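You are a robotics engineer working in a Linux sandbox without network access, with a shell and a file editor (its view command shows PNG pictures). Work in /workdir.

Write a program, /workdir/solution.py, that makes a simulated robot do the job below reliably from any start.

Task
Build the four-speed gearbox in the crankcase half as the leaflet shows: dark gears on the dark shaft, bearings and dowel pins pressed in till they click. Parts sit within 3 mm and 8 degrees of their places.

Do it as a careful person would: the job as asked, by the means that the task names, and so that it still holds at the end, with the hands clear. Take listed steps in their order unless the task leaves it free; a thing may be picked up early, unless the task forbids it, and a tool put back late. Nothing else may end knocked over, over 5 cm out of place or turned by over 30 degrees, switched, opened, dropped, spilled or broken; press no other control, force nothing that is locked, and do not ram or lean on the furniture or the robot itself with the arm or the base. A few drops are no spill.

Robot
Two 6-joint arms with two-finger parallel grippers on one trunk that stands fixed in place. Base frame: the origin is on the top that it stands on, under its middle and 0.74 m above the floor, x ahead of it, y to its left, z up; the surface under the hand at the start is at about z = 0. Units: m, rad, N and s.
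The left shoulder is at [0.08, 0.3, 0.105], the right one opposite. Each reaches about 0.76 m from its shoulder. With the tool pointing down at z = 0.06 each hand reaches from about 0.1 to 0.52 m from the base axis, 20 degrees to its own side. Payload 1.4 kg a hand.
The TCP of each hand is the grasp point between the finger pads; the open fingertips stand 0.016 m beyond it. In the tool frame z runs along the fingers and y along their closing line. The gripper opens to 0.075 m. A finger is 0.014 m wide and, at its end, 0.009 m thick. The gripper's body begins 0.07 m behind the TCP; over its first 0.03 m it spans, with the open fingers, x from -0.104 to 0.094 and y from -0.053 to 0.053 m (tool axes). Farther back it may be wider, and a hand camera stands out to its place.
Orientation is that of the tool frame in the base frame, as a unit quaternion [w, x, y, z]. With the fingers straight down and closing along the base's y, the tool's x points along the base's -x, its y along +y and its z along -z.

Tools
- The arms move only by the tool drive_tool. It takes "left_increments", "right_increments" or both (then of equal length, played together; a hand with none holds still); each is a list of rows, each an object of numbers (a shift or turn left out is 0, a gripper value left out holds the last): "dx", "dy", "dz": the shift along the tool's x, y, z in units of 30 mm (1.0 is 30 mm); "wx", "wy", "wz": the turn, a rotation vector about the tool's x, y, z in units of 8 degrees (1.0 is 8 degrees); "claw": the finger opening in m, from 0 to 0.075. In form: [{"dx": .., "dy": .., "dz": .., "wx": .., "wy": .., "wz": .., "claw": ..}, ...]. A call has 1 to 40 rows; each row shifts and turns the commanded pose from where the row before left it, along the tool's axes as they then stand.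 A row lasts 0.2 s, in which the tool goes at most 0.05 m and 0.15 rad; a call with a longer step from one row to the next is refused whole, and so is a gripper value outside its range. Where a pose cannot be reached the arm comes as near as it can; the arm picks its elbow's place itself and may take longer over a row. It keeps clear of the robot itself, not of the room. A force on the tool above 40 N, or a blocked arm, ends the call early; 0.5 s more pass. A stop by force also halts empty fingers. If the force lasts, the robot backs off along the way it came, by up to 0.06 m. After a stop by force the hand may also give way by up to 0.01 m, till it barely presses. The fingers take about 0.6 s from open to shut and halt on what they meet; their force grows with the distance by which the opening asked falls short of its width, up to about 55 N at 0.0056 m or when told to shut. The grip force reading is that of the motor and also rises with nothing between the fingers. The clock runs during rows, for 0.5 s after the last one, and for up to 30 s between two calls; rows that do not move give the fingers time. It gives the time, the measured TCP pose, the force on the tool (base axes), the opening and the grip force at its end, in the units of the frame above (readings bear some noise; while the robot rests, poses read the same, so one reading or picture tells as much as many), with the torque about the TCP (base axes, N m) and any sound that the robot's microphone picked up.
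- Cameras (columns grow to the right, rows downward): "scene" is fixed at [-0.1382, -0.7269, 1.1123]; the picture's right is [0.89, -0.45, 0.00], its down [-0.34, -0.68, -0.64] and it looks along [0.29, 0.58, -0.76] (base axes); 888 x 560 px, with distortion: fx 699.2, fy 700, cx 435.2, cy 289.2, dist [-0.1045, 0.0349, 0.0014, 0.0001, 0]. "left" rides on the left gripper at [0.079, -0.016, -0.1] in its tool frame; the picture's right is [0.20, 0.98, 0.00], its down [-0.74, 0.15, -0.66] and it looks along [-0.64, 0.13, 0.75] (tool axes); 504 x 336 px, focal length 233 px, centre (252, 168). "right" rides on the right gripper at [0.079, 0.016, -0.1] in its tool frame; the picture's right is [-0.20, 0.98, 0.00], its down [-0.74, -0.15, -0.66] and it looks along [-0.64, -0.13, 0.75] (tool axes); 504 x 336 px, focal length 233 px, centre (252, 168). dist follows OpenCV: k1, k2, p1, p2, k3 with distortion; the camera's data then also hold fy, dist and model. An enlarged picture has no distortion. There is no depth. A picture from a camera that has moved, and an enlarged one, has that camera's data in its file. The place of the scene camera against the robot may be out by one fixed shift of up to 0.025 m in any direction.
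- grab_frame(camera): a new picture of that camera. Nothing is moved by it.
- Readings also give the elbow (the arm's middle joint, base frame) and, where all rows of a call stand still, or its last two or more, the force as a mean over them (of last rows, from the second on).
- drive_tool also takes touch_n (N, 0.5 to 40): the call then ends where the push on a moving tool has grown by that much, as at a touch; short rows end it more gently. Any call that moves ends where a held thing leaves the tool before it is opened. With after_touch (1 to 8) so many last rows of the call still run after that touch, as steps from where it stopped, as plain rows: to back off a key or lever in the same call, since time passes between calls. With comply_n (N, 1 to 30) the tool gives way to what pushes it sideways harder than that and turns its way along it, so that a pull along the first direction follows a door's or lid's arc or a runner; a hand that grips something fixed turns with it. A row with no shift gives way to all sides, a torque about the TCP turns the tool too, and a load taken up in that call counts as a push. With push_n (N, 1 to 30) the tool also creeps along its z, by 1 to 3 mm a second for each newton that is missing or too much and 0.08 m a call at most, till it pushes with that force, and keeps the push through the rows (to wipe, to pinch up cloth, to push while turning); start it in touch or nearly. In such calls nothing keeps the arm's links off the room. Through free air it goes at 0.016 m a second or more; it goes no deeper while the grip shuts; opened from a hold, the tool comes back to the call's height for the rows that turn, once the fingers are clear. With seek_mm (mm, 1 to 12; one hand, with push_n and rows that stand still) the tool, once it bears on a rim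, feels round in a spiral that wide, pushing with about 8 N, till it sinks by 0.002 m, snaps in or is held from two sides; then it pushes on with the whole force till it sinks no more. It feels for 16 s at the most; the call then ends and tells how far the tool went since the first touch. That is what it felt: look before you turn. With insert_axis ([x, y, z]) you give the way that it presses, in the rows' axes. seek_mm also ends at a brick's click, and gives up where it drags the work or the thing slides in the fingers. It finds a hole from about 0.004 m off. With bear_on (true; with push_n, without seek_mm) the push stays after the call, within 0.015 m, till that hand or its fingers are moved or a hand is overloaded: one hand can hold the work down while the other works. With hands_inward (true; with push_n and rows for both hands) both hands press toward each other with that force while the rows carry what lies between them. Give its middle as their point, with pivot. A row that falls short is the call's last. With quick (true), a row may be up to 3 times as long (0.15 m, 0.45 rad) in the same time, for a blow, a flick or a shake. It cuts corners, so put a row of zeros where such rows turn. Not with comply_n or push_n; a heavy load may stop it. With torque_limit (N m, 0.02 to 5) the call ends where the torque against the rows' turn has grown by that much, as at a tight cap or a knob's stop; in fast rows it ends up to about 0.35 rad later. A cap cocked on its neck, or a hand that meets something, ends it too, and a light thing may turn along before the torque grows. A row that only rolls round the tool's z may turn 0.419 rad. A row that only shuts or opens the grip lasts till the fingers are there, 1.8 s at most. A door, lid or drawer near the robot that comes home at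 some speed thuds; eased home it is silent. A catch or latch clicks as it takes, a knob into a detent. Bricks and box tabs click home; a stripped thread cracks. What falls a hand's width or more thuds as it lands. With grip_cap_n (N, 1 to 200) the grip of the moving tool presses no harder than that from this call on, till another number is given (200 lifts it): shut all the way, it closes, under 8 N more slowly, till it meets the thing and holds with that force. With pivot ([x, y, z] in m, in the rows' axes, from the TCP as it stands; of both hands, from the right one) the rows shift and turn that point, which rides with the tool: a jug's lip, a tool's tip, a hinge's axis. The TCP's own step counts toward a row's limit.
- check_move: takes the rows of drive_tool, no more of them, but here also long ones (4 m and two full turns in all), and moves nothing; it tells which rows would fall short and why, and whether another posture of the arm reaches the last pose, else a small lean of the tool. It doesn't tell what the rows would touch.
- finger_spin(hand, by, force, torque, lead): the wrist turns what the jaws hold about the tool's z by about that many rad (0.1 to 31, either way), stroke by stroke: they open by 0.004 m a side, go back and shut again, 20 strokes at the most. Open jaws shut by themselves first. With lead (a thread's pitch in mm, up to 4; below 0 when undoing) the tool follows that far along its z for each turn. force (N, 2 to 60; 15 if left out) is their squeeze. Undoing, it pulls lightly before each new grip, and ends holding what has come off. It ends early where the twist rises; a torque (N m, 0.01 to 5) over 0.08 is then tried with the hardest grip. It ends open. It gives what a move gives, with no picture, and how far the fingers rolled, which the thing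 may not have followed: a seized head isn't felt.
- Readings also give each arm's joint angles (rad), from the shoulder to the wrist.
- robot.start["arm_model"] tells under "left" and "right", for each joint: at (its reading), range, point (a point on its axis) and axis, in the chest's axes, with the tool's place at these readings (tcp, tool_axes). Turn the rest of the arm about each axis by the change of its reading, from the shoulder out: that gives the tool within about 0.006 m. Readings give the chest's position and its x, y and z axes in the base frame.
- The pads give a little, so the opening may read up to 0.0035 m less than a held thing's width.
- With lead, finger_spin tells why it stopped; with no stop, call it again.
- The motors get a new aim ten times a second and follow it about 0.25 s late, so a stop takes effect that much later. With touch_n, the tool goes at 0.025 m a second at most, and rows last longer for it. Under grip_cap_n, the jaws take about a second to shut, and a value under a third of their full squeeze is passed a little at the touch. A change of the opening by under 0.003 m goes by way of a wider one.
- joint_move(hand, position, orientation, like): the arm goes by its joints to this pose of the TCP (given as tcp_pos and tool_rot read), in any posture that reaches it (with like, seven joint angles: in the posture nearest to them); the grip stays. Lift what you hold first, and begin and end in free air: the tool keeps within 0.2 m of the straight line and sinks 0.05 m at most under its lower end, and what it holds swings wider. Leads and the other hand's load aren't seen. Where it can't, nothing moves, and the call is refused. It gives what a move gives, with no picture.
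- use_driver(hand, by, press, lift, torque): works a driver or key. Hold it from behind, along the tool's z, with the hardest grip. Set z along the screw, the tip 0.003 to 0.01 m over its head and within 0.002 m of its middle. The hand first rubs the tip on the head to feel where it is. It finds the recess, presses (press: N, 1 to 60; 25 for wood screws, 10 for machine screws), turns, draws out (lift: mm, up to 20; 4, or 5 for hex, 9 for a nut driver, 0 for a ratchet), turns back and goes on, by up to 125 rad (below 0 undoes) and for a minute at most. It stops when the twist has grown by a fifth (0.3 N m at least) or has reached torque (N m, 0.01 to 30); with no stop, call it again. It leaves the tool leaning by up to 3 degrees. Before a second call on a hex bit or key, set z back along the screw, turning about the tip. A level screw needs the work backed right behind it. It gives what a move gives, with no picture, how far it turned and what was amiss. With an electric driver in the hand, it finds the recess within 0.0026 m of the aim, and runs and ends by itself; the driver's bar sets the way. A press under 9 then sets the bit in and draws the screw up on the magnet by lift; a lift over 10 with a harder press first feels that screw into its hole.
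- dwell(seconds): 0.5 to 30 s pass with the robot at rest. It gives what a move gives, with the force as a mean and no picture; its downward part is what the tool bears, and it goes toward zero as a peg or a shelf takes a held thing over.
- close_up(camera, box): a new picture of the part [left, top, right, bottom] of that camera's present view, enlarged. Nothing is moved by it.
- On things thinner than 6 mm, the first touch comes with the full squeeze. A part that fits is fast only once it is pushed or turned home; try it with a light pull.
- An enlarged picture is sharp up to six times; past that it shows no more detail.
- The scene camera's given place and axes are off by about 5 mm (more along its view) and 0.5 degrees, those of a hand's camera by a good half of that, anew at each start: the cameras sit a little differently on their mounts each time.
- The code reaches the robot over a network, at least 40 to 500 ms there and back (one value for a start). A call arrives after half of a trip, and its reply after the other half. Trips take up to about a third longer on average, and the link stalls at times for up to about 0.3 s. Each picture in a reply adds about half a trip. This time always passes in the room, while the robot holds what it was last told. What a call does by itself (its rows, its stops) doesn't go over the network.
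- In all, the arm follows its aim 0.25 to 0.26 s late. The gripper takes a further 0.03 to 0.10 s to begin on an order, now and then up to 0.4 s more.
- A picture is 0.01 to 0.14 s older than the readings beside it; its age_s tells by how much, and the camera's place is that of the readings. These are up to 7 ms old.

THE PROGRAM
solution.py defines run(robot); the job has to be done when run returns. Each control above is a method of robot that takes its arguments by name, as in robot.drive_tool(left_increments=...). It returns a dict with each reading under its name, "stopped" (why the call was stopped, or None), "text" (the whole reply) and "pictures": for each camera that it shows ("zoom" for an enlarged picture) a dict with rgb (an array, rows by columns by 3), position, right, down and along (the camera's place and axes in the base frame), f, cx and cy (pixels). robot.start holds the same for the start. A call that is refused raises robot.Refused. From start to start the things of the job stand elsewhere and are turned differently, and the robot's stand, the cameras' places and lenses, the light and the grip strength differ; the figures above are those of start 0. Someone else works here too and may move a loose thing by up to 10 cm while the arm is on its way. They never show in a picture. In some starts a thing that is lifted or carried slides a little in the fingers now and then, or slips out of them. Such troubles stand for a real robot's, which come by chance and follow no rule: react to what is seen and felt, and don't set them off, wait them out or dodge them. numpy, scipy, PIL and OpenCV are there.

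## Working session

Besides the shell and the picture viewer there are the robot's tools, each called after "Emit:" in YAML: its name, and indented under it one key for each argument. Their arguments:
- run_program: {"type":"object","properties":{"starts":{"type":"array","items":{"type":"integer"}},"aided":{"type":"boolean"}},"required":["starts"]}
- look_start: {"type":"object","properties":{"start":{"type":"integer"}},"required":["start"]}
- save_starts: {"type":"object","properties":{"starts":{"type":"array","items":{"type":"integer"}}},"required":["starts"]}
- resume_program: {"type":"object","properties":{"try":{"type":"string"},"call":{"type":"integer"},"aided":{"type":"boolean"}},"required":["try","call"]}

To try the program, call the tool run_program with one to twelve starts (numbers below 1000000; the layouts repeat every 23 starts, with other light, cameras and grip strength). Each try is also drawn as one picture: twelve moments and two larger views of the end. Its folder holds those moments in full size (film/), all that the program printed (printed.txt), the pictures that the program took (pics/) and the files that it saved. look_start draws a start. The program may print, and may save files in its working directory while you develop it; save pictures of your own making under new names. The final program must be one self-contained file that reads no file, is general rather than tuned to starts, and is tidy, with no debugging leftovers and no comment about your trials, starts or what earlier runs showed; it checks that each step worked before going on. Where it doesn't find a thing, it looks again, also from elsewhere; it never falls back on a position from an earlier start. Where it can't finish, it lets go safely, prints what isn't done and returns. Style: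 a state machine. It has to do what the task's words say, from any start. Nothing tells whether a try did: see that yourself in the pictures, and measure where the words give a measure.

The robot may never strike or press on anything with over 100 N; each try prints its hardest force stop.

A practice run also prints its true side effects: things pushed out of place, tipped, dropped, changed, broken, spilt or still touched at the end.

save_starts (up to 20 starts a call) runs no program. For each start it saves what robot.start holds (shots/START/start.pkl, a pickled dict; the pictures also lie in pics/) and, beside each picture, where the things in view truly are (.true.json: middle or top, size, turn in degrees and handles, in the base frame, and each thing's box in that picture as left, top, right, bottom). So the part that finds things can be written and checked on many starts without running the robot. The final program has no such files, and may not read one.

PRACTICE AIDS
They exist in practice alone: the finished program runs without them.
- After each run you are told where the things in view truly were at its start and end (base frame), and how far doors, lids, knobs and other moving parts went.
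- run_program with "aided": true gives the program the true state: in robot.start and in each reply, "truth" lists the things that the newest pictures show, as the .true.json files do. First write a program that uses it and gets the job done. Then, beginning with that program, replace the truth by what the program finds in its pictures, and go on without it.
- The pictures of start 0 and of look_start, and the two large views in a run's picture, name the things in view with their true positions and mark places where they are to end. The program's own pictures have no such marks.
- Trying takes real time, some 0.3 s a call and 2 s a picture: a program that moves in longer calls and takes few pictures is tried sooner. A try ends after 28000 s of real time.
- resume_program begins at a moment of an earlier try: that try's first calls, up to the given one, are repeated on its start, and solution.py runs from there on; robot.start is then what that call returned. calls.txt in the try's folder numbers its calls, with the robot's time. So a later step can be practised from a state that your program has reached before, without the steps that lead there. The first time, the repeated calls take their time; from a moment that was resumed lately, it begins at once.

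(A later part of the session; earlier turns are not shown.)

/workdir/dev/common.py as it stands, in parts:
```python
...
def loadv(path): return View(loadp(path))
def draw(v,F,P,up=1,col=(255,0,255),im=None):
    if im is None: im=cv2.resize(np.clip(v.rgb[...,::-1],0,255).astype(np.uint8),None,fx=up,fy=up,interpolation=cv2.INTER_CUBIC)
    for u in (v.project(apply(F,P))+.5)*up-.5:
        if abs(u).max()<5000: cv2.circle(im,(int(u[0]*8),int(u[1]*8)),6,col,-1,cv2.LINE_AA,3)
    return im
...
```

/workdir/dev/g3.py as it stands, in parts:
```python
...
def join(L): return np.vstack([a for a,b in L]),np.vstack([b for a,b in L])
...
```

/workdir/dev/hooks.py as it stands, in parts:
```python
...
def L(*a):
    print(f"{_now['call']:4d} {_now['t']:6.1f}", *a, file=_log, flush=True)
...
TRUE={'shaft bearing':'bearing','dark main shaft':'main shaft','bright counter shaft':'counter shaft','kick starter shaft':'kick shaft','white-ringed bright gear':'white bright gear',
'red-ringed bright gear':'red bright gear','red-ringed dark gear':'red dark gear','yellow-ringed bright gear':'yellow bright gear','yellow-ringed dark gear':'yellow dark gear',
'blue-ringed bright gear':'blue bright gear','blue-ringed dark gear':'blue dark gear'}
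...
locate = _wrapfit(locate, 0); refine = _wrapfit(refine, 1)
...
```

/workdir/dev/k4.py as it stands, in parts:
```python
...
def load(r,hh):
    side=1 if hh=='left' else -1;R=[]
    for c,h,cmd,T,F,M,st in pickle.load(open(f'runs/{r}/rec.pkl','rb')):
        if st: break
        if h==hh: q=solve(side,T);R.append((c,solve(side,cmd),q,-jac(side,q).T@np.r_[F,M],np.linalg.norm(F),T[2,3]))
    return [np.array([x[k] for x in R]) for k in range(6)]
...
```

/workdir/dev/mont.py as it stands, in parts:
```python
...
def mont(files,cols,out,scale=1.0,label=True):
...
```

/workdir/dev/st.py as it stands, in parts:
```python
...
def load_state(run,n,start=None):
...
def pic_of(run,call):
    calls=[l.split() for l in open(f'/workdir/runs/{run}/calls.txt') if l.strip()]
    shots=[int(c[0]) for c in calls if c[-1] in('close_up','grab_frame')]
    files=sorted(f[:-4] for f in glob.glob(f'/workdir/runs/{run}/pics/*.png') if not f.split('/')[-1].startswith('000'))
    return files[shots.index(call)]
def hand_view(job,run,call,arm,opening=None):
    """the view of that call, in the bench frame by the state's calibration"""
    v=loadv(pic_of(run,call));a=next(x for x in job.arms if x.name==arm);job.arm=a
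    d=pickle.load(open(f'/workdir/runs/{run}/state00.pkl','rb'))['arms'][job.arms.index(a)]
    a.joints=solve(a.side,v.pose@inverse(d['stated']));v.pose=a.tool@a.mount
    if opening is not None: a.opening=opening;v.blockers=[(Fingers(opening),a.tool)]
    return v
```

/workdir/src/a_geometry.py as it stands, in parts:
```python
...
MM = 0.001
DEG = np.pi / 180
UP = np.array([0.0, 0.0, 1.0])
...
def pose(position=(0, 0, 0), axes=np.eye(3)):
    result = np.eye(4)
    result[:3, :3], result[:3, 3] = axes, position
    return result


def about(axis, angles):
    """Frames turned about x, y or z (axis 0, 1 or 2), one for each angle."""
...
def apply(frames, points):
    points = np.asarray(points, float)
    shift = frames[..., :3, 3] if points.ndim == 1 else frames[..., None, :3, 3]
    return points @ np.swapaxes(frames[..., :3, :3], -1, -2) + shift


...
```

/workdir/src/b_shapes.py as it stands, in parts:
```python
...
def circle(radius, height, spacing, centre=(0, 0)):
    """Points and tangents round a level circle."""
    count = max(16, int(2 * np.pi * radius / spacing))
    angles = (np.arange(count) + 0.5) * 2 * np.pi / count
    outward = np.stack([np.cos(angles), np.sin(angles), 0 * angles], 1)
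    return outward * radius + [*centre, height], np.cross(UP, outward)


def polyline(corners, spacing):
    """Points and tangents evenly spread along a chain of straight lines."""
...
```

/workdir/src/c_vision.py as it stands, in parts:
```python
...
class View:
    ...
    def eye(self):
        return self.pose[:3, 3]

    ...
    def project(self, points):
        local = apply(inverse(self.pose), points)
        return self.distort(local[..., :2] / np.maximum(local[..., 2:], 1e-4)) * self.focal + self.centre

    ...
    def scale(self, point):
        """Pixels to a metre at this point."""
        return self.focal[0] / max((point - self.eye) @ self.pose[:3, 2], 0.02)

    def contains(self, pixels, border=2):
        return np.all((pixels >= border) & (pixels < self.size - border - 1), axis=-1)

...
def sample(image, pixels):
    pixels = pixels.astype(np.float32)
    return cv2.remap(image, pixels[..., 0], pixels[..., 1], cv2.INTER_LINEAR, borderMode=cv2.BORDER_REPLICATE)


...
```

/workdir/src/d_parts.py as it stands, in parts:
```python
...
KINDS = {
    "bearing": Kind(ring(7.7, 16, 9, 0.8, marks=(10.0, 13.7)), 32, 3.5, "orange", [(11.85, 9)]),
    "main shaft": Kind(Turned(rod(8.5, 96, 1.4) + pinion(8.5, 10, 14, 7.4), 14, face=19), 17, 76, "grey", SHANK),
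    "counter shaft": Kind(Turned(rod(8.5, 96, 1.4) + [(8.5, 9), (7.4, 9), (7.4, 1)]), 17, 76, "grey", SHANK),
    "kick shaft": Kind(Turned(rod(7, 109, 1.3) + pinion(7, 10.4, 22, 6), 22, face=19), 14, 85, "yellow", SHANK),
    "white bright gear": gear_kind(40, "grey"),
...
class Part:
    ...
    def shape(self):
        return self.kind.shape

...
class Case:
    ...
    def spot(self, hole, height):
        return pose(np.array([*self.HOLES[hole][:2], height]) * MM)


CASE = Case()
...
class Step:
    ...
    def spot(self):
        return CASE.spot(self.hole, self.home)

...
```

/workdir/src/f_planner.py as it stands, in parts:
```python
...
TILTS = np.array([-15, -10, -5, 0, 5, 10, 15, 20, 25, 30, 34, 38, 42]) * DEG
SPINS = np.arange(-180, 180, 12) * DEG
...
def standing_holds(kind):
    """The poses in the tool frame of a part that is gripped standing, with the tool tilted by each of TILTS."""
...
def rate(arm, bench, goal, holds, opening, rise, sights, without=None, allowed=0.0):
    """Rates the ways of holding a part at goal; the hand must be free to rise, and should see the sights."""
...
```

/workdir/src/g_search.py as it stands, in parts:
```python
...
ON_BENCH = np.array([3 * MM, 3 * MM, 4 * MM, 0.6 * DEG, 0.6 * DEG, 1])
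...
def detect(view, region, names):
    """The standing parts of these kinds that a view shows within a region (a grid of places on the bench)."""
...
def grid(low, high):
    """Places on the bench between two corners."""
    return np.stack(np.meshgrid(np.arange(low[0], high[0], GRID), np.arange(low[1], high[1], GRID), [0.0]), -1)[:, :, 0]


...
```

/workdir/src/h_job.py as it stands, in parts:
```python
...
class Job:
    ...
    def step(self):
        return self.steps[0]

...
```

View /workdir/dev/a.png

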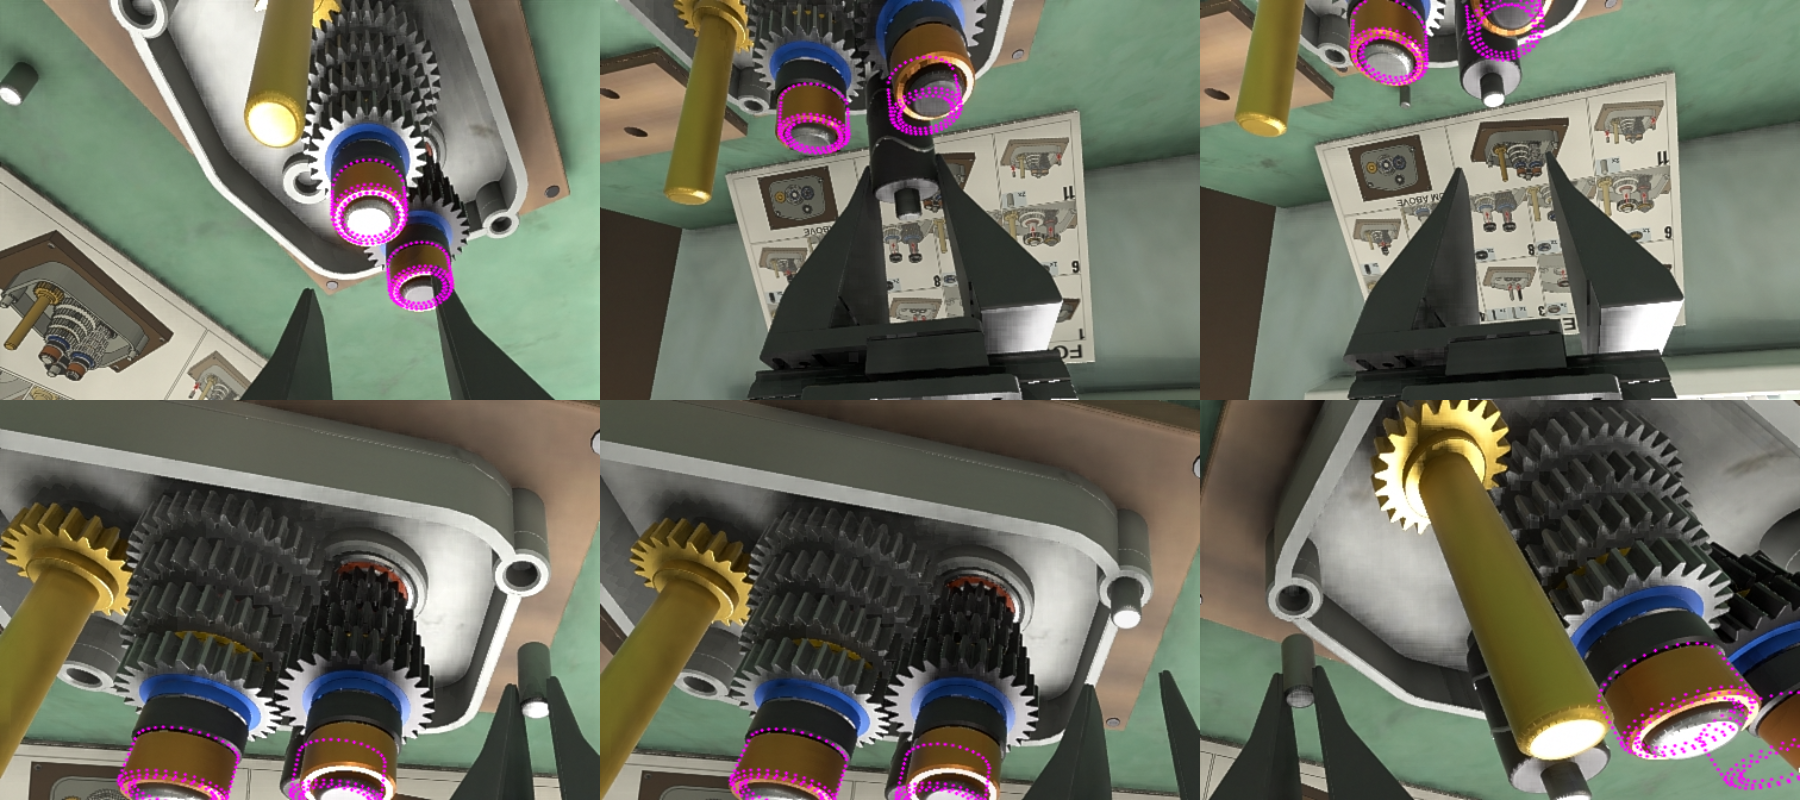

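```bash
cd /workdir && grep -v nudge runs/012_start3/log.txt | sed -n '/^ 535 /,/^ 553 /p' | cut -c1-170 | grep -v "centre"; grep "^  66 .*bearing \[" runs/012_start1/log.txt; python3 - <<'E'
import json,glob
for f in glob.glob('/workdir/shots/1/pics/*.true.json'):
    print(f,[(t['name'],t['centre']) for t in json.load(open(f))['things'] if 'red' in t['name']])
E
ls shots; head -c 1500 runs/012_start1/printed.txt
```

```text
 535  945.1   fit bronze bush q0.89 n115 d [0.2 0.2 1. ] [-0.3  0.2  2.7] at [ 372.4 -265.   106. ] z [-0.4 -0. ]
 535  945.1    truth [ 360. -257.  112.] tilt 0 z [105. 119.]
 535  945.1 CHOOSE ('shift drum', 'drum')
 535  945.1   plan right  cost 7.0 tilt 30.0 spins -36.0 0.2 short 0.0 from [ 546.6 -549.6] to [ 420.1 -236.8   26. ]
 535  945.1 APPROACH 
 536  952.9     . drive r 22  p [ 526.  -579.9  125.1] F [-0.3  0.6  1. ] w 45.7 0.2  
 537  952.9   fit shift drum q0.74 n228 d [-0.5 -0.  -1.3] [-0.  -0.2  2.3] at [ 546.  -549.6   -1.3] z [-0.2  0. ]
 537  952.9    truth [ 532. -582.   41.] tilt 0 z [ 0. 81.]
 537  952.9 GRASP 
 538  955.2     . drive r 3  p [ 528.9 -581.7  101.6] F [ 4.5 -2.2  1.5] w 45.7 0.1  
 539  956.5     . drive r 2  p [ 530.1 -581.1  102.9] F [ 0.2  0.  -0.4] w 45.7 0.1  
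 540  957.8     . drive r 2  p [ 529.8 -582.5  106.8] F [ 2.3 -2.   0.1] w 45.7 0.1  
 541  959.0     . drive r 2  p [ 529.9 -582.3  107. ] F [ 2.1 -1.1 -0.9] w 45.7 0.2  
 542  960.3     . drive r 2  p [ 530.  -581.5  107.1] F [ 1.9 -1.2 -1.3] w 45.7 0.1  
 543  961.5     . drive r 2  p [ 529.7 -583.3  109.3] F [-0.3 -0.9 -0.8] w 45.7 0.0  
 544  963.6     . drive r 6  p [ 529.  -582.8   75.9] F [ 3.3 -2.7  0.2] w 45.7 0.1  
 545  963.6   fit shift drum q0.68 n218 d [1.  0.7 1.7] [-0.2 -0.5 -9.6] at [ 547.1 -549.     1.7] z [-0.5  0.2]
 546  966.3     . drive r 1  p [ 529.1 -582.6   76.2] F [ 3.7 -1.4  0.1] w 30.6 54.0  
 547  968.1     . drive r 5  p [ 525.2 -579.1   93.2] F [-4.5  1.9 -4.6] w 30.6 53.8  
 548  968.1   fit shift drum q0.73 n179 d [-0.4  0.1  0.6] [-0.  -0.1 -8.6] at [ 540.1 -544.1   17. ] z [ 1.5 -0.9]
 548  968.1   hold [28.1 -0.1 63. ] [-28.2  -0. ] w 30.6
 548  968.1 CARRY 
 549  974.0     . drive r 20  p [ 397.8 -269.7  131.6] F [ 1.  -0.5 -1.3] w 30.6 53.7  
 550  974.0   fit Case q0.80 n131 d [-0.4  0.3 -0.4] [-0.4  0.4 -0.3] at [ 371.7 -264.9   -0.4] z [0.4 0.4]
 551  974.0   fit shift drum q0.65 n137 d [ 0.1  0.4 -0.1] [ 0.4  0.2 -3.9] at [ 413.5 -238.4   60.5] z [ 0.3 -0. ]
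 552  977.7     . drive r 5  p [ 399.6 -268.9  107.7] F [-0.3 -0.8 -0.9] w 30.6 54.1  
 552  977.7   hold [28.   0.3 63.2] [-28.5  -0.3] w 30.6
 552  977.7 ALIGN 
 553  979.0     . drive r 2  p [ 399.7 -269.6  108. ] F [-1.6  0.  -3.1] w 30.6 54.1  
  66  192.5    bearing [231. 250.] 197; bearing [ 133. -179.] 139; main shaft [473. -63.] 88; counter shaft [ 453. -114.] 129; kick shaft [123. -78.] 100; white bright gear [382. 311.] 174; red bright gear [485. 491.] 186; yellow bright gear [168. 165.] 161; yellow dark gear [249. -92.] 43; blue bright gear [487. 211.] 164; blue dark gear [286. 449.] 121; spacer ring [314. -56.] 131; spacer ring [240. 327.] 66; bronze bush [140.  -2.] 129; bronze bush [ 209. -169.] 126; shift drum [214.  96.] 165; dowel pin [170.  90.] 35; dowel pin [ 370. -331.] 32
/workdir/shots/1/pics/000_scene.true.json [('red-ringed bright gear', [0.498, 0.478, 0.008]), ('red-ringed dark gear', [0.251, 0.311, 0.008])]
/workdir/shots/1/pics/000_right.true.json [('red-ringed bright gear', [0.498, 0.478, 0.008]), ('red-ringed dark gear', [0.251, 0.311, 0.008])]
/workdir/shots/1/pics/000_left.true.json [('red-ringed bright gear', [0.498, 0.478, 0.008]), ('red-ringed dark gear', [0.251, 0.311, 0.008])]
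0
1
10
11
2
3
4
5
6
7
8
9
left 18 t 348.4 real 424
```

View /workdir/runs/012_start1/film/02_39s.png

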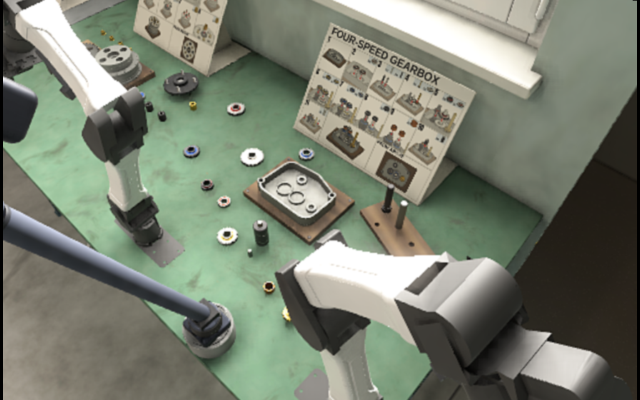

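```bash
cd /workdir/dev && cat > x4.py <<'E'
from st import *
run='012_start1';job=load_state(run,0);ims=[]
calls=[l.split() for l in open(f'/workdir/runs/{run}/calls.txt') if l.strip()]
P=np.array([.239,.325,0])
for c in [int(c[0]) for c in calls if c[-1] in('close_up','grab_frame') and int(c[0])<67]:
    v=loadv(pic_of(run,c))
    if v.eye[2]>.9:
        v.pose=job.lookout.whole.pose
    else:
        arm='left' if 'left' in str([l for l in open(f'/workdir/runs/{run}/log.txt') if ' drive ' in l and int(l.split()[0])<c][-1].split()[4].replace('l','left')) else 'right'
        v=hand_view(job,run,c,arm)
    u=v.project(P+.008*UP)
    if v.contains(u,10) and v.scale(P)>800:
        t=time.time();found=detect(v,grid(P-.03,P+.03),list(KINDS))
        print(c,round(v.scale(P)),[(p.name,round(p.evidence)) for p in found],round(time.time()-t,1))
        r=int(v.scale(P)*.035);x,y=u.astype(int);im=cv2.copyMakeBorder(v.rgb[...,::-1].astype(np.uint8),r,r,r,r,0)[y:y+2*r,x:x+2*r]
        ims.append(cv2.resize(im,(300,300),interpolation=cv2.INTER_CUBIC))
        k=KINDS['red dark gear'];f=locate(v,k.shape,pose(P),ON_BENCH,.01,2,level=True);col=np.log(sample(v.rgb,v.project(apply(f.frame,k.marks))[None])[0]+12)
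        print('   ',round(f.quality,2),f.count,(col[:,0]-col[:,1]),(col[:,2]-col[:,1]))
mont(ims,min(4,len(ims)),'/workdir/dev/a.png')
E
python3 x4.py
```

```text
9 1238 [('red dark gear', 74), ('spacer ring', 74)] 1.2
    0.63 203 [0.08 0.06 0.08 0.28 0.67 0.89 0.79 0.29] [-0.03 -0.02 -0.03 -0.04 -0.11 -0.16 -0.11 -0.04]
10 1530 [('red dark gear', 99), ('spacer ring', 60)] 1.2
    0.69 203 [0.05 0.04 0.07 0.35 1.07 0.95 0.85 0.21] [-0.02 -0.02 -0.02 -0.06 -0.28 -0.23 -0.15 -0.02]
17 1238 [('red dark gear', 74), ('spacer ring', 75)] 1.2
    0.63 203 [0.09 0.06 0.08 0.27 0.69 0.9  0.85 0.3 ] [-0.03 -0.03 -0.03 -0.04 -0.13 -0.17 -0.15 -0.04]
18 1530 [('red dark gear', 97), ('spacer ring', 62)] 1.3
    0.69 203 [0.05 0.04 0.07 0.38 1.1  0.97 0.85 0.22] [-0.02 -0.02 -0.03 -0.06 -0.31 -0.27 -0.16 -0.04]
36 900 [('spacer ring', 81)] 1.0
    0.61 228 [0.09 0.08 0.2  0.56 0.94 0.37 0.2  0.13] [-0.03 -0.02 -0.02 -0.07 -0.1  -0.03 -0.02 -0.03]
54 1694 [('spacer ring', 47)] 0.6
    0.71 232 [0.05 0.09 0.27 0.93 0.98 0.49 0.33 0.07] [-0.01 -0.01 -0.04 -0.22 -0.24 -0.08 -0.03 -0.  ]
```

View /workdir/dev/a.png

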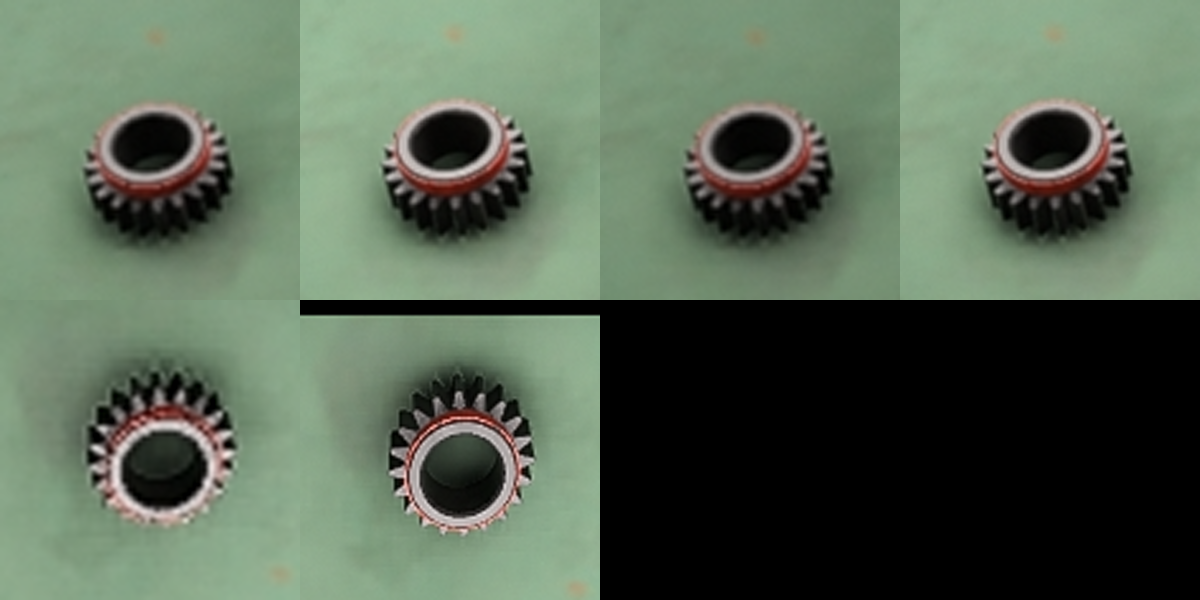

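```bash
cd /workdir/dev && cat > x5.py <<'E'
from st import *
for run in('012_start2','012_start3','012_start0'):
    job=load_state(run,18);b=job.bench;step=job.step;holds=standing_holds(KINDS[step.kind])
    print(run,b.case[:3,3],b.card[:3,3],[(p.name,p.place) for p in b.loose])
    for arm in job.arms:
        sights=apply(b.case@CASE.spot(step.hole,step.entry),circle(8*MM,0,np.inf)[0])
        r=rate(arm,b,b.case@step.spot,holds,.018,.032,sights,allowed=.05)
        print(arm.name);
        if np.isfinite(r.cost).any():
            print('      ',' '.join('%4d'%s for s in np.degrees(SPINS).round()))
            for t,row,c in zip(TILTS,r.short,r.cost): print('%4d  '%round(t/DEG),' '.join('%4d'%(s/MM) if np.isfinite(k) else '   .' for s,k in zip(row,c)))
E
python3 x5.py
```

```text
012_start2 [ 0.35 -0.28  0.  ] [ 0.5  -0.24  0.  ] [('dowel pin', array([ 0.54, -0.48]))]
left
right
       -180 -168 -156 -144 -132 -120 -108  -96  -84  -72  -60  -48  -36  -24  -12    0   12   24   36   48   60   72   84   96  108  120  132  144  156  168
 -15      .    .    .    .    6    4    0    0    .    .    .    .    .    .    .    .    .    .    .    .    .    .   15   24   33    .    .    .    .    .
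 -10      .    .    .    .    7    5    3    0    .    .    .    .    .    .    .    .    .    .    .    .    .    5    8   18   27    .    .    .    .    .
  -5      .    .    .    .    5    4    3    0    0    .    .    .    .    .    .    .    .    .    .    .    .    4    5   13   18    .    .    .    .    .
   0      .    .    .    .    4    4    4    4    0    0    0    .    .    .    .    .    .    .    .    4    4    4    4    7   12    .    .    .    .    .
   5      .    .    .    .    .    3    4    4    4    0    0    0    0    0    0    0    0    0    0    4    4    3    2    1    0    .    .    .    .    .
  10      .    .    .    .    .    .    3    5    5    0    0    0    0    0    0    0    0    0    5    5    5    3    1    0    .    .    .    .    .    .
  15      .    .    .    .    .    .    .    6    6    6    0    0    0    0    0    0    0    6    6    6    4    1    0    .    .    .    .    .    .    .
  20      .    .    .    .    .    .    .    5    9    9    9    0    0    0    0    0    9    9    9    9    1    0    .    .    .    .    .    .    .    .
  25      .    .    .    .    .    .    .    7   11   11   11   11    0    0    0   11   11   18   11    7    3    0    .    .    .    .    .    .    .    .
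  30      .    .    .    .    .    .    .    4    9   21   21   15   15   15   15   15   21   21    9    4    0    0    .    .    .    .    .    .    .    .
  34      .    .    .    .    .    .    .    .   12   18   30   18   18   18   18   18   30   30   12    6    0    0    .    .    .    .    .    .    .    .
  38      .    .    .    .    .    .    .    .    8   20   33   28   26   21   26   21   33   33    8    2    0    0    .    .    .    .    .    .    .    .
  42      .    .    .    .    .    .    .    .    9   18   42   29   29   25   29   25   42   29   11    0    0    0    .    .    .    .    .    .    .    .
012_start3 [ 0.37 -0.27  0.  ] [ 0.57 -0.28  0.  ] [('dowel pin', array([ 0.51, -0.34]))]
left
right
       -180 -168 -156 -144 -132 -120 -108  -96  -84  -72  -60  -48  -36  -24  -12    0   12   24   36   48   60   72   84   96  108  120  132  144  156  168
 -15      .    .    .    .    6    4    0    0    0    0    .    .    .    .    .    .    .    .    .    0    0   12   15   22   32    .    .    .    .    .
 -10      .    .    .    .    7    5    3    0    0    0    0    0    .    .    .    .    .    .    0    0    0    5    8   15   26    .    .    .    .    .
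  -5      .    .    .    .    5    4    3    0    0    0    0    0    0    0    0    0    0    0    0    0    3    4    5   10   18    .    .    .    .    .
   0      .    .    .    .    .    4    4    4    0    0    0    0    0    0    0    0    0    0    0    4    4    4    4    4   12    .    .    .    .    .
   5      .    .    .    .    .    3    4    4    4    0    0    0    0    0    0    0    0    0    0    4    4    3    2    1    0    .    .    .    .    .
  10      .    .    .    .    .    1    3    5    5    0    0    0    0    0    0    0    0    0    5    5    5    3    1    0    4    .    .    .    .    .
  15      .    .    .    .    .    1    4    6    6    6    0    0    0    0    0    0    0    6    6    6    4    1    0    0    .    .    .    .    .    .
  20      .    .    .    .    .    0    1    5    9    9    9    0    0    0    0    0    9    9    9    9    1    0    0    0    .    .    .    .    .    .
  25      .    .    .    .    .    .    0    7   11   11   11   11    0    0    0   11   11   18   11    7    3    0    0    0    .    .    .    .    .    .
  30      .    .    .    .    .    .    0    4    9   21   21   15   15   15   15   15   21   21    9    4    0    0    0    .    .    .    .    .    .    .
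  34      .    .    .    .    .    .    0    2   12   18   30   18   18   18   18   18   30   30   12    6    0    0    0    .    .    .    .    .    .    .
  38      .    .    .    .    .    .    .    8    8   20   33   28   26   21   26   21   33   33    8    2    0    0    0    .    .    .    .    .    .    .
  42      .    .    .    .    .    .    .   12    9   18   42   29   29   25   29   25   42   29   11    0    0    0    .    .    .    .    .    .    .    .
012_start0 [0.38 0.12 0.  ] [0.57 0.1  0.  ] [('dowel pin', array([ 0.59, -0.23]))]
left
       -180 -168 -156 -144 -132 -120 -108  -96  -84  -72  -60  -48  -36  -24  -12    0   12   24   36   48   60   72   84   96  108  120  132  144  156  168
 -15      .    .   27    9    6    .    .    .    .    .    .    .    .    .    .    .    .    .    .    .    0   12   15    .    .    .    .    .    .    .
 -10      .    .   24    8    7    .    .    .    .    .    .    .    .    .    .    .    .    .    .    .    0    5    8    .    .    .    .    .    .    .
  -5      .    .   22    6    5    .    .    .    .    .    .    .    .    .    .    .    .    .    .    .    3    4    5    .    .    .    .    .    .    .
   0      .    .   20    4    .    .    .    .    .    .    .    .    .    .    .    .    .    .    .    .    4    4    4    .    .    .    .    .    .    .
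   5      .    .    .    .    .    .    .    .    .    .    .    .    .    .    .    .    .    .    .    .    .    .    .    .    .    .    .    .    .    .
  10      .    .    .    .    .    .    3    5    5    0    0    0    0    0    0    0    0    0    5    .    .    .    .    .    .    .    .    .    .    .
  15      .    .    .    .    .    .    4    6    6    6    0    0    0    0    0    0    0    6    6    .    .    .    .    .    .    .    .    .    .    .
  20      .    .    .    .    .    0    1    5    9    9    9    0    0    0    0    0    9    9    9    .    .    .    .    .    .    .    .    .    .    .
  25      .    .    .    .    .    0    0    7   11   11   11   11    0    0    0   11   11   18   11    .    .    .    .    .    .    .    .    .    .    .
  30      .    .    .    .    .    0    0    4    9   21   21   15   15   15   15   15   21   21    9    .    .    .    .    .    .    .    .    .    .    .
  34      .    .    .    .    .    .    0    2   12   21   30   18   18   18   18   18   30   30   12    .    .    .    .    .    .    .    .    .    .    .
  38      .    .    .    .    .    .    0    8    8   30   33   21   26   21   26   21   33   33    8    .    .    .    .    .    .    .    .    .    .    .
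  42      .    .    .    .    .    .    0   12    9   40   42   29   29   25   29   25   42   29   11    .    .    .    .    .    .    .    .    .    .    .
right
       -180 -168 -156 -144 -132 -120 -108  -96  -84  -72  -60  -48  -36  -24  -12    0   12   24   36   48   60   72   84   96  108  120  132  144  156  168
 -15      .    .    .    .    .    .    .    .    .    0    0    .    .    .    .    .    .    .    .    .    .    .    .    .    .    .    .    .   48    .
 -10      .    .    .    .    .    .    .    .    .    0    0    .    .    .    .    .    .    .    .    .    .    .    .    .    .    .    .    .   46    .
  -5      .    .    .    .    .    .    .    .    .    0    0    .    .    .    .    .    .    .    .    .    .    .    .    .    .    .    .    .   41    .
   0      .    .    .    .    .    .    .    .    .    0    .    .    .    .    .    .    .    .    .    .    .    .    .    .    .    .    .    .    .    .
   5      .    .    .    .    .    .    .    .    .    .    .    .    .    .    .    .    .    .    .    .    .    .    .    .    .    .    .    .    .    .
  10      .    .    .    .    .    .    .    .    .    .    .    .    .    .    .    .    .    .    .    .    .    .    .    .    .    .    .    .    .    .
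  15      .    .    .    .    .    .    .    .    .    .    .    .    .    .    0    0    0    6    6    6    4    1    0    0    0    .    .    .    .    .
  20      .    .    .    .    .    .    .    .    .    .    .    .    .    0    0    0    9    9    9    9    1    0    0    0    0    .    .    .    .    .
  25      .    .    .    .    .    .    .    .    .    .    .    .    .    0    0   11   11   18   11    7    3    0    0    0    0    4    .    .    .    .
  30      .    .    .    .    .    .    .    .    .    .    .    .    .   15   15   15   21   21    9    4    0    0    0    0    0    0    .    .    .    .
  34      .    .    .    .    .    .    .    .    .    .    .    .    .   18   18   18   30   30   12    6    0    0    0    0    0    0    .    .    .    .
  38      .    .    .    .    .    .    .    .    .    .    .    .    .   21   26   21   33   33    8    2    0    0    0    0    0    0    .    .    .    .
  42      .    .    .    .    .    .    .    .    .    .    .    .    .   25   29   25   42   29   11    0    0    0    0    0    0    0    .    .    .    .
```

```bash
cd /workdir/dev && cat > x6.py <<'E'
from st import *
ims=[]
for run,call in(('012_start2',7),('012_start3',7),('012_start0',7),('012_start4',7),('012_start6',7),('012_start1',7)):
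    job=load_state(run,0);b=job.bench
    calls=[l.split() for l in open(f'/workdir/runs/{run}/calls.txt') if l.strip()]
    c=[int(c[0]) for c in calls if c[-1]=='grab_frame'][1]
    v=loadv(pic_of(run,c));v.pose=job.lookout.whole.pose
    im=draw(v,b.card,polyline([(0,-.215,0),(0,.215,0),(.19,.215,.27),(.19,-.215,.27),(0,-.215,0),(.19,-.215,0),(.19,.215,0)],.005)[0])
    if b.holder is not None: im=draw(v,b.holder,polyline([(-.11,-.045,.015),(.11,-.045,.015),(.11,.045,.015),(-.11,.045,.015),(-.11,-.045,.015)],.005)[0],im=im)
    for p in b.loose: im=draw(v,p.frame,circle(p.shape.radius,0,.004)[0],im=im,col=(0,255,255))
    ims.append(im)
mont(ims,2,'/workdir/dev/a.png')
E
python3 x6.py
```

```text
(no output)
```

View /workdir/dev/a.png

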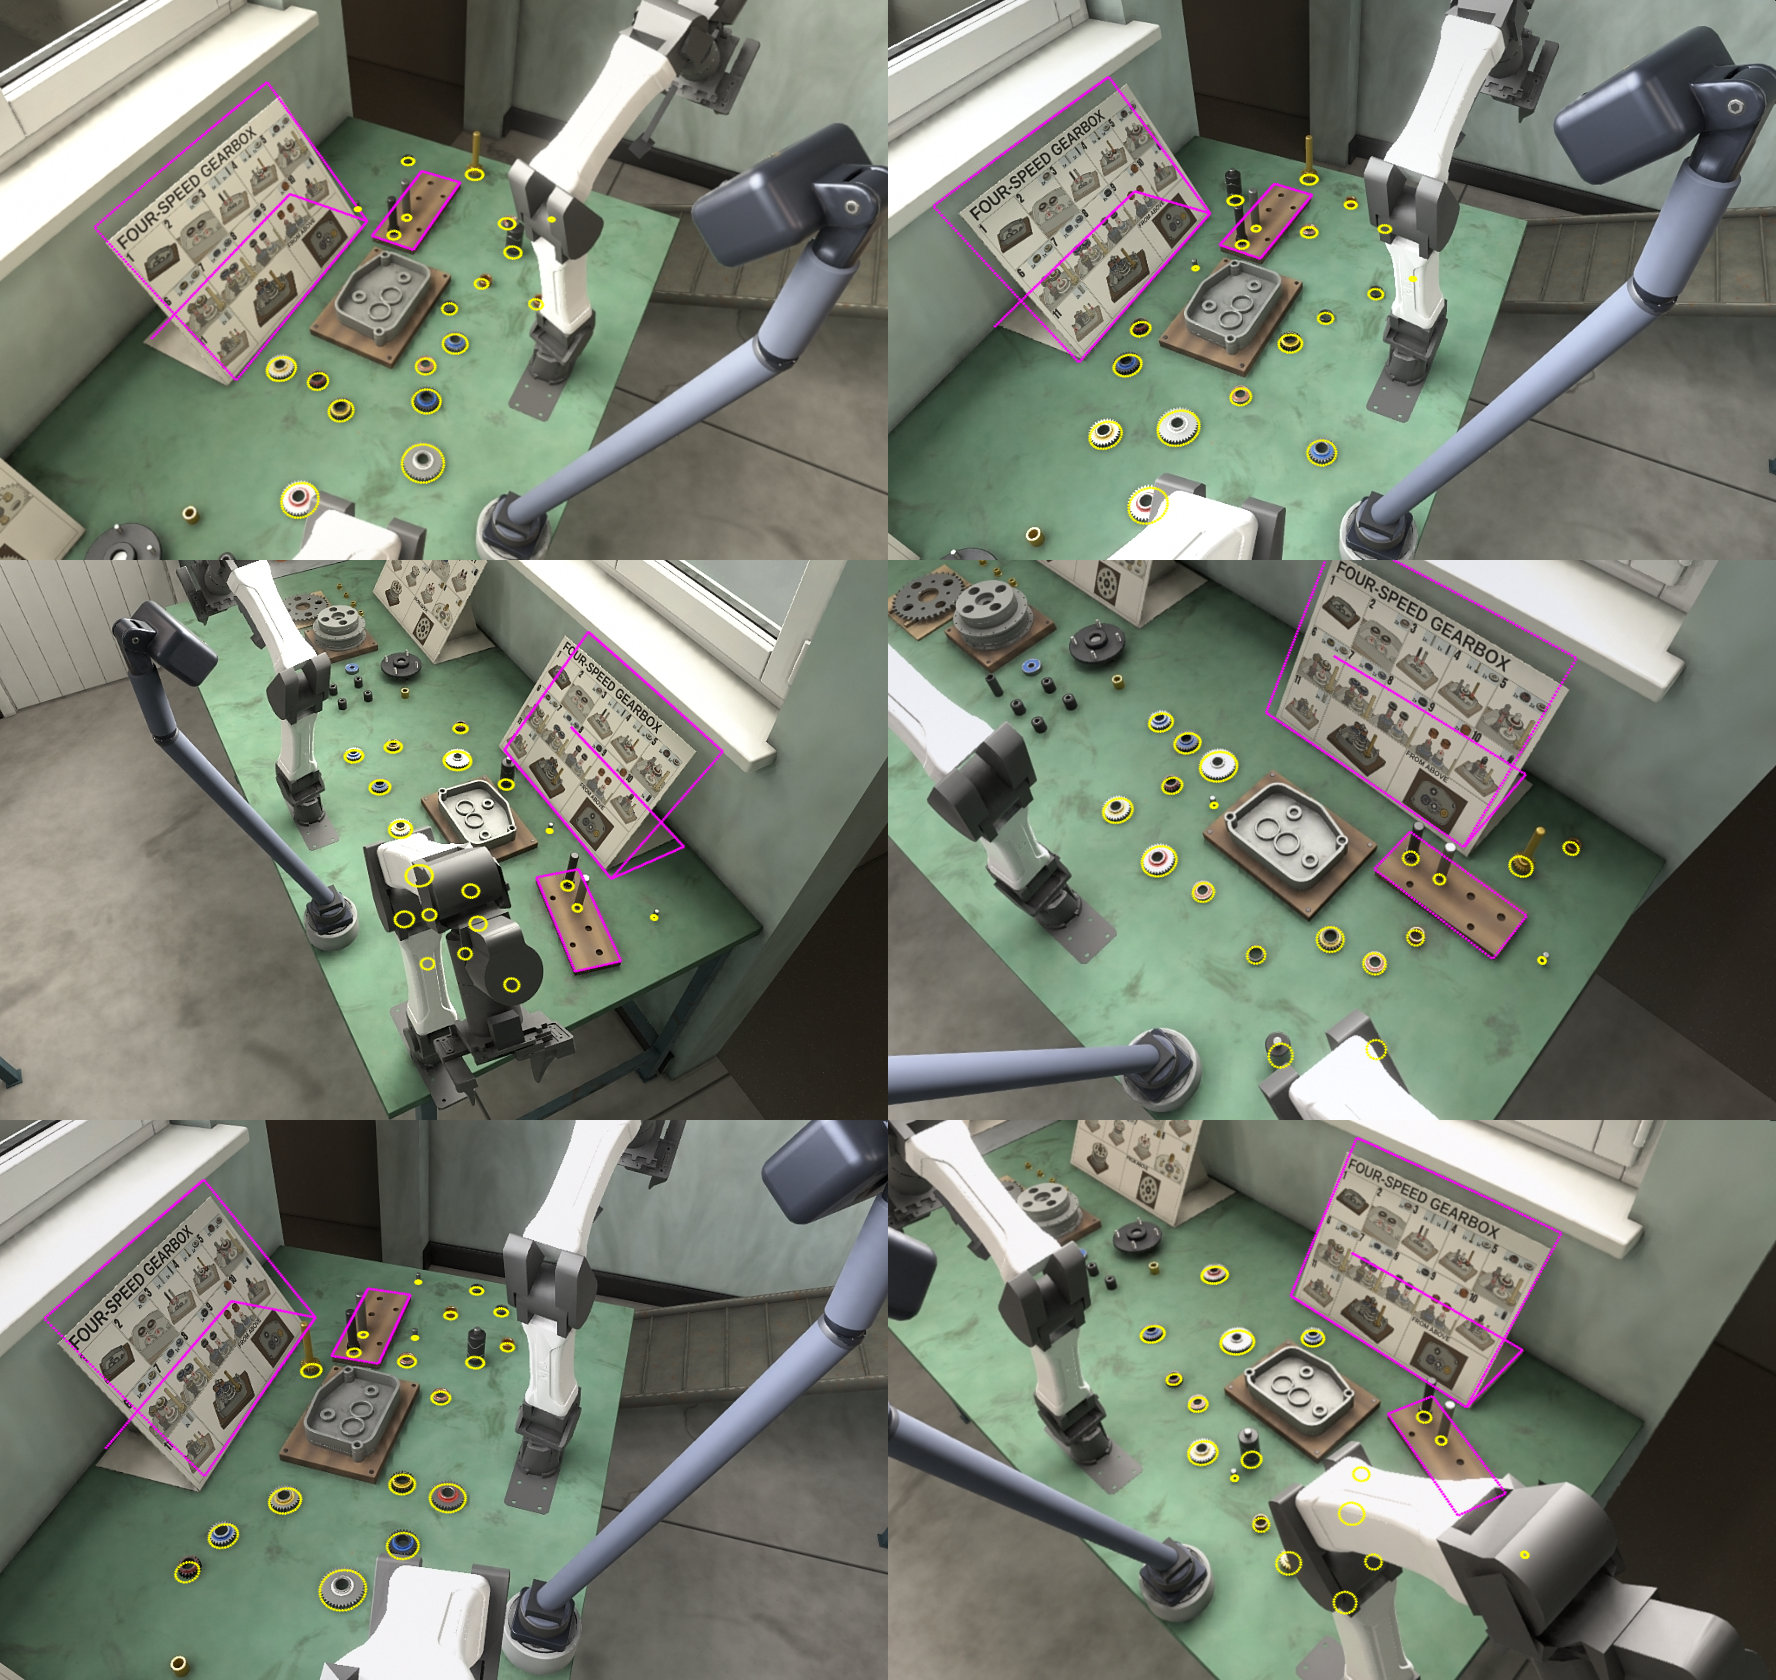

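```bash
cd /workdir/dev && cat > x7.py <<'E'
from st import *
names=set()
for f in glob.glob('/workdir/shots/*/pics/*.true.json'):
    for t in json.load(open(f))['things']:
        if t['name'] not in names and t['name'] not in TRUE: names.add(t['name']);print(f.split('/')[3],{k:v for k,v in t.items() if k!='box'})
for f in glob.glob('/workdir/shots/2/pics/*.true.json'):
    print([(t['name'],t['centre']) for t in json.load(open(f))['things'] if 'dowel' in t['name']])
ims=[]
for run in('012_start2','012_start3','012_start0','012_start4','012_start6','012_start1'):
    job=load_state(run,0);b=job.bench
    calls=[l.split() for l in open(f'/workdir/runs/{run}/calls.txt') if l.strip()]
    c=[int(c[0]) for c in calls if c[-1]=='grab_frame'][1]
    v=loadv(pic_of(run,c));v.pose=job.lookout.whole.pose
    r=v.rgb;L=np.log(r+12);m=((L[...,0]-L[...,1]>-.03)&(L[...,0]-L[...,1]<.15)&(L[...,2]-L[...,1]<-.04)&(L[...,2]-L[...,1]>-.3)&(r.mean(2)>110)).astype(np.uint8)
    m=cv2.morphologyEx(m,cv2.MORPH_OPEN,np.ones((2,2)))
    u=v.project(apply(b.card,[.08,0,.1])).astype(int)
    n,lab=cv2.connectedComponents(m);k=np.bincount(lab[u[1]-30:u[1]+30,u[0]-30:u[0]+30].ravel())[1:].argmax()+1
    h=cv2.convexHull(cv2.findNonZero((lab==k).astype(np.uint8)));p=cv2.approxPolyDP(h,4,True)[:,0]
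    print(run,b.case[:2,3],p.tolist())
    im=np.ascontiguousarray(r[...,::-1].astype(np.uint8));cv2.polylines(im,[p],True,(255,0,255));ims.append(im)
mont(ims,2,'/workdir/dev/a.png')
E
python3 x7.py; grep "^  29 .*bearing \[" ../runs/012_start2/log.txt | tr ';' '\n' | grep dowel;  grep -A1 "dowel pin', 'near\|dowel pin', 'far" ../runs/012_start2/log.txt
```

```text
[]
[]
[]
012_start2 [ 0.35 -0.28] [[362, 229], [225, 385], [0, 282], [0, 89], [172, 0], [246, 0], [316, 11]]
012_start3 [ 0.37 -0.27] [[321, 211], [196, 358], [126, 330], [72, 215], [238, 85]]
012_start0 [0.38 0.12] [[696, 193], [605, 309], [501, 185], [567, 77]]
012_start4 [0.35 0.09] [[681, 130], [580, 295], [390, 158], [445, 0], [463, 0]]
012_start6 [ 0.38 -0.3 ] [[302, 213], [197, 371], [128, 353], [59, 225], [209, 78], [301, 201]]
012_start1 [0.35 0.11] [[663, 129], [582, 287], [408, 180], [460, 32]]
 dowel pin [ 173. -628.] 40
 dowel pin [ 540. -479.] 36
 666  973.4 CHOOSE ('dowel pin', 'near pin')
 666  973.4   plan right  cost 7.2 tilt 20.0 spins -60.0 23.5 short 0.0 from [ 172.6 -627.6] to [ 320.3 -190.9   41. ]
--
 710 1031.9 CHOOSE ('dowel pin', 'far pin')
 710 1031.9 RETIRE 
```

```bash
cd /workdir/dev && cat > x8.py <<'E'
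from st import *
from scipy.optimize import least_squares
D={'012_start0':([696,193],[605,309],[501,185],[567,77]),'012_start1':([663,129],[582,287],[408,180],[460,32]),'012_start3':([238,85],[321,211],[196,358],[72,215])}
for run,px in D.items():
    job=load_state(run,0);b=job.bench
    calls=[l.split() for l in open(f'/workdir/runs/{run}/calls.txt') if l.strip()]
    c=[int(c[0]) for c in calls if c[-1]=='grab_frame'][1]
    v=loadv(pic_of(run,c));v.pose=job.lookout.whole.pose
    def res(p):
        x,y,yaw,w,d,h=p
        return (v.project(apply(pose([x,y,0])@about(2,yaw),[(d,-w/2,h),(0,-w/2,0),(0,w/2,0),(d,w/2,h)]))-px).ravel()
    r=least_squares(res,[*b.card[:2,3],0,.42,.17,.25]);print(run,(r.x*1000).round(),abs(r.fun).max().round(1),b.case[:2,3]*1000,np.degrees(np.arctan2(b.case[1,0],b.case[0,0])))
run='012_start2';job=load_state(run,0);P=np.array([.54,-.479,0]);ims=[]
calls=[l.split() for l in open(f'/workdir/runs/{run}/calls.txt') if l.strip()]
for c in [int(c[0]) for c in calls if c[-1] in('close_up','grab_frame') and int(c[0])<30]:
    v=loadv(pic_of(run,c))
    if v.eye[2]>.9: v.pose=job.lookout.whole.pose
    else: v=hand_view(job,run,c,'right')
    u=v.project(P+.008*UP)
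    if v.contains(u,10):
        r=int(v.scale(P)*.08);x,y=u.astype(int);im=cv2.copyMakeBorder(v.rgb[...,::-1].astype(np.uint8),r,r,r,r,0)[y:y+2*r,x:x+2*r]
        ims.append(cv2.resize(im,(300,300),interpolation=cv2.INTER_CUBIC))
mont(ims,min(5,len(ims)),'/workdir/dev/a.png')
E
python3 x8.py
```

```text
012_start0 [568. 121.   9. 421. 149. 257.] 0.3 [378.69 124.53] -0.1644860137426879
012_start1 [547. 101.  11. 419. 149. 262.] 0.6 [346.66 112.54] 0.18518246649645528
012_start3 [ 574. -283.   15.  424.  150.  259.] 0.3 [ 372.17 -265.2 ] 0.15912858509612496
```

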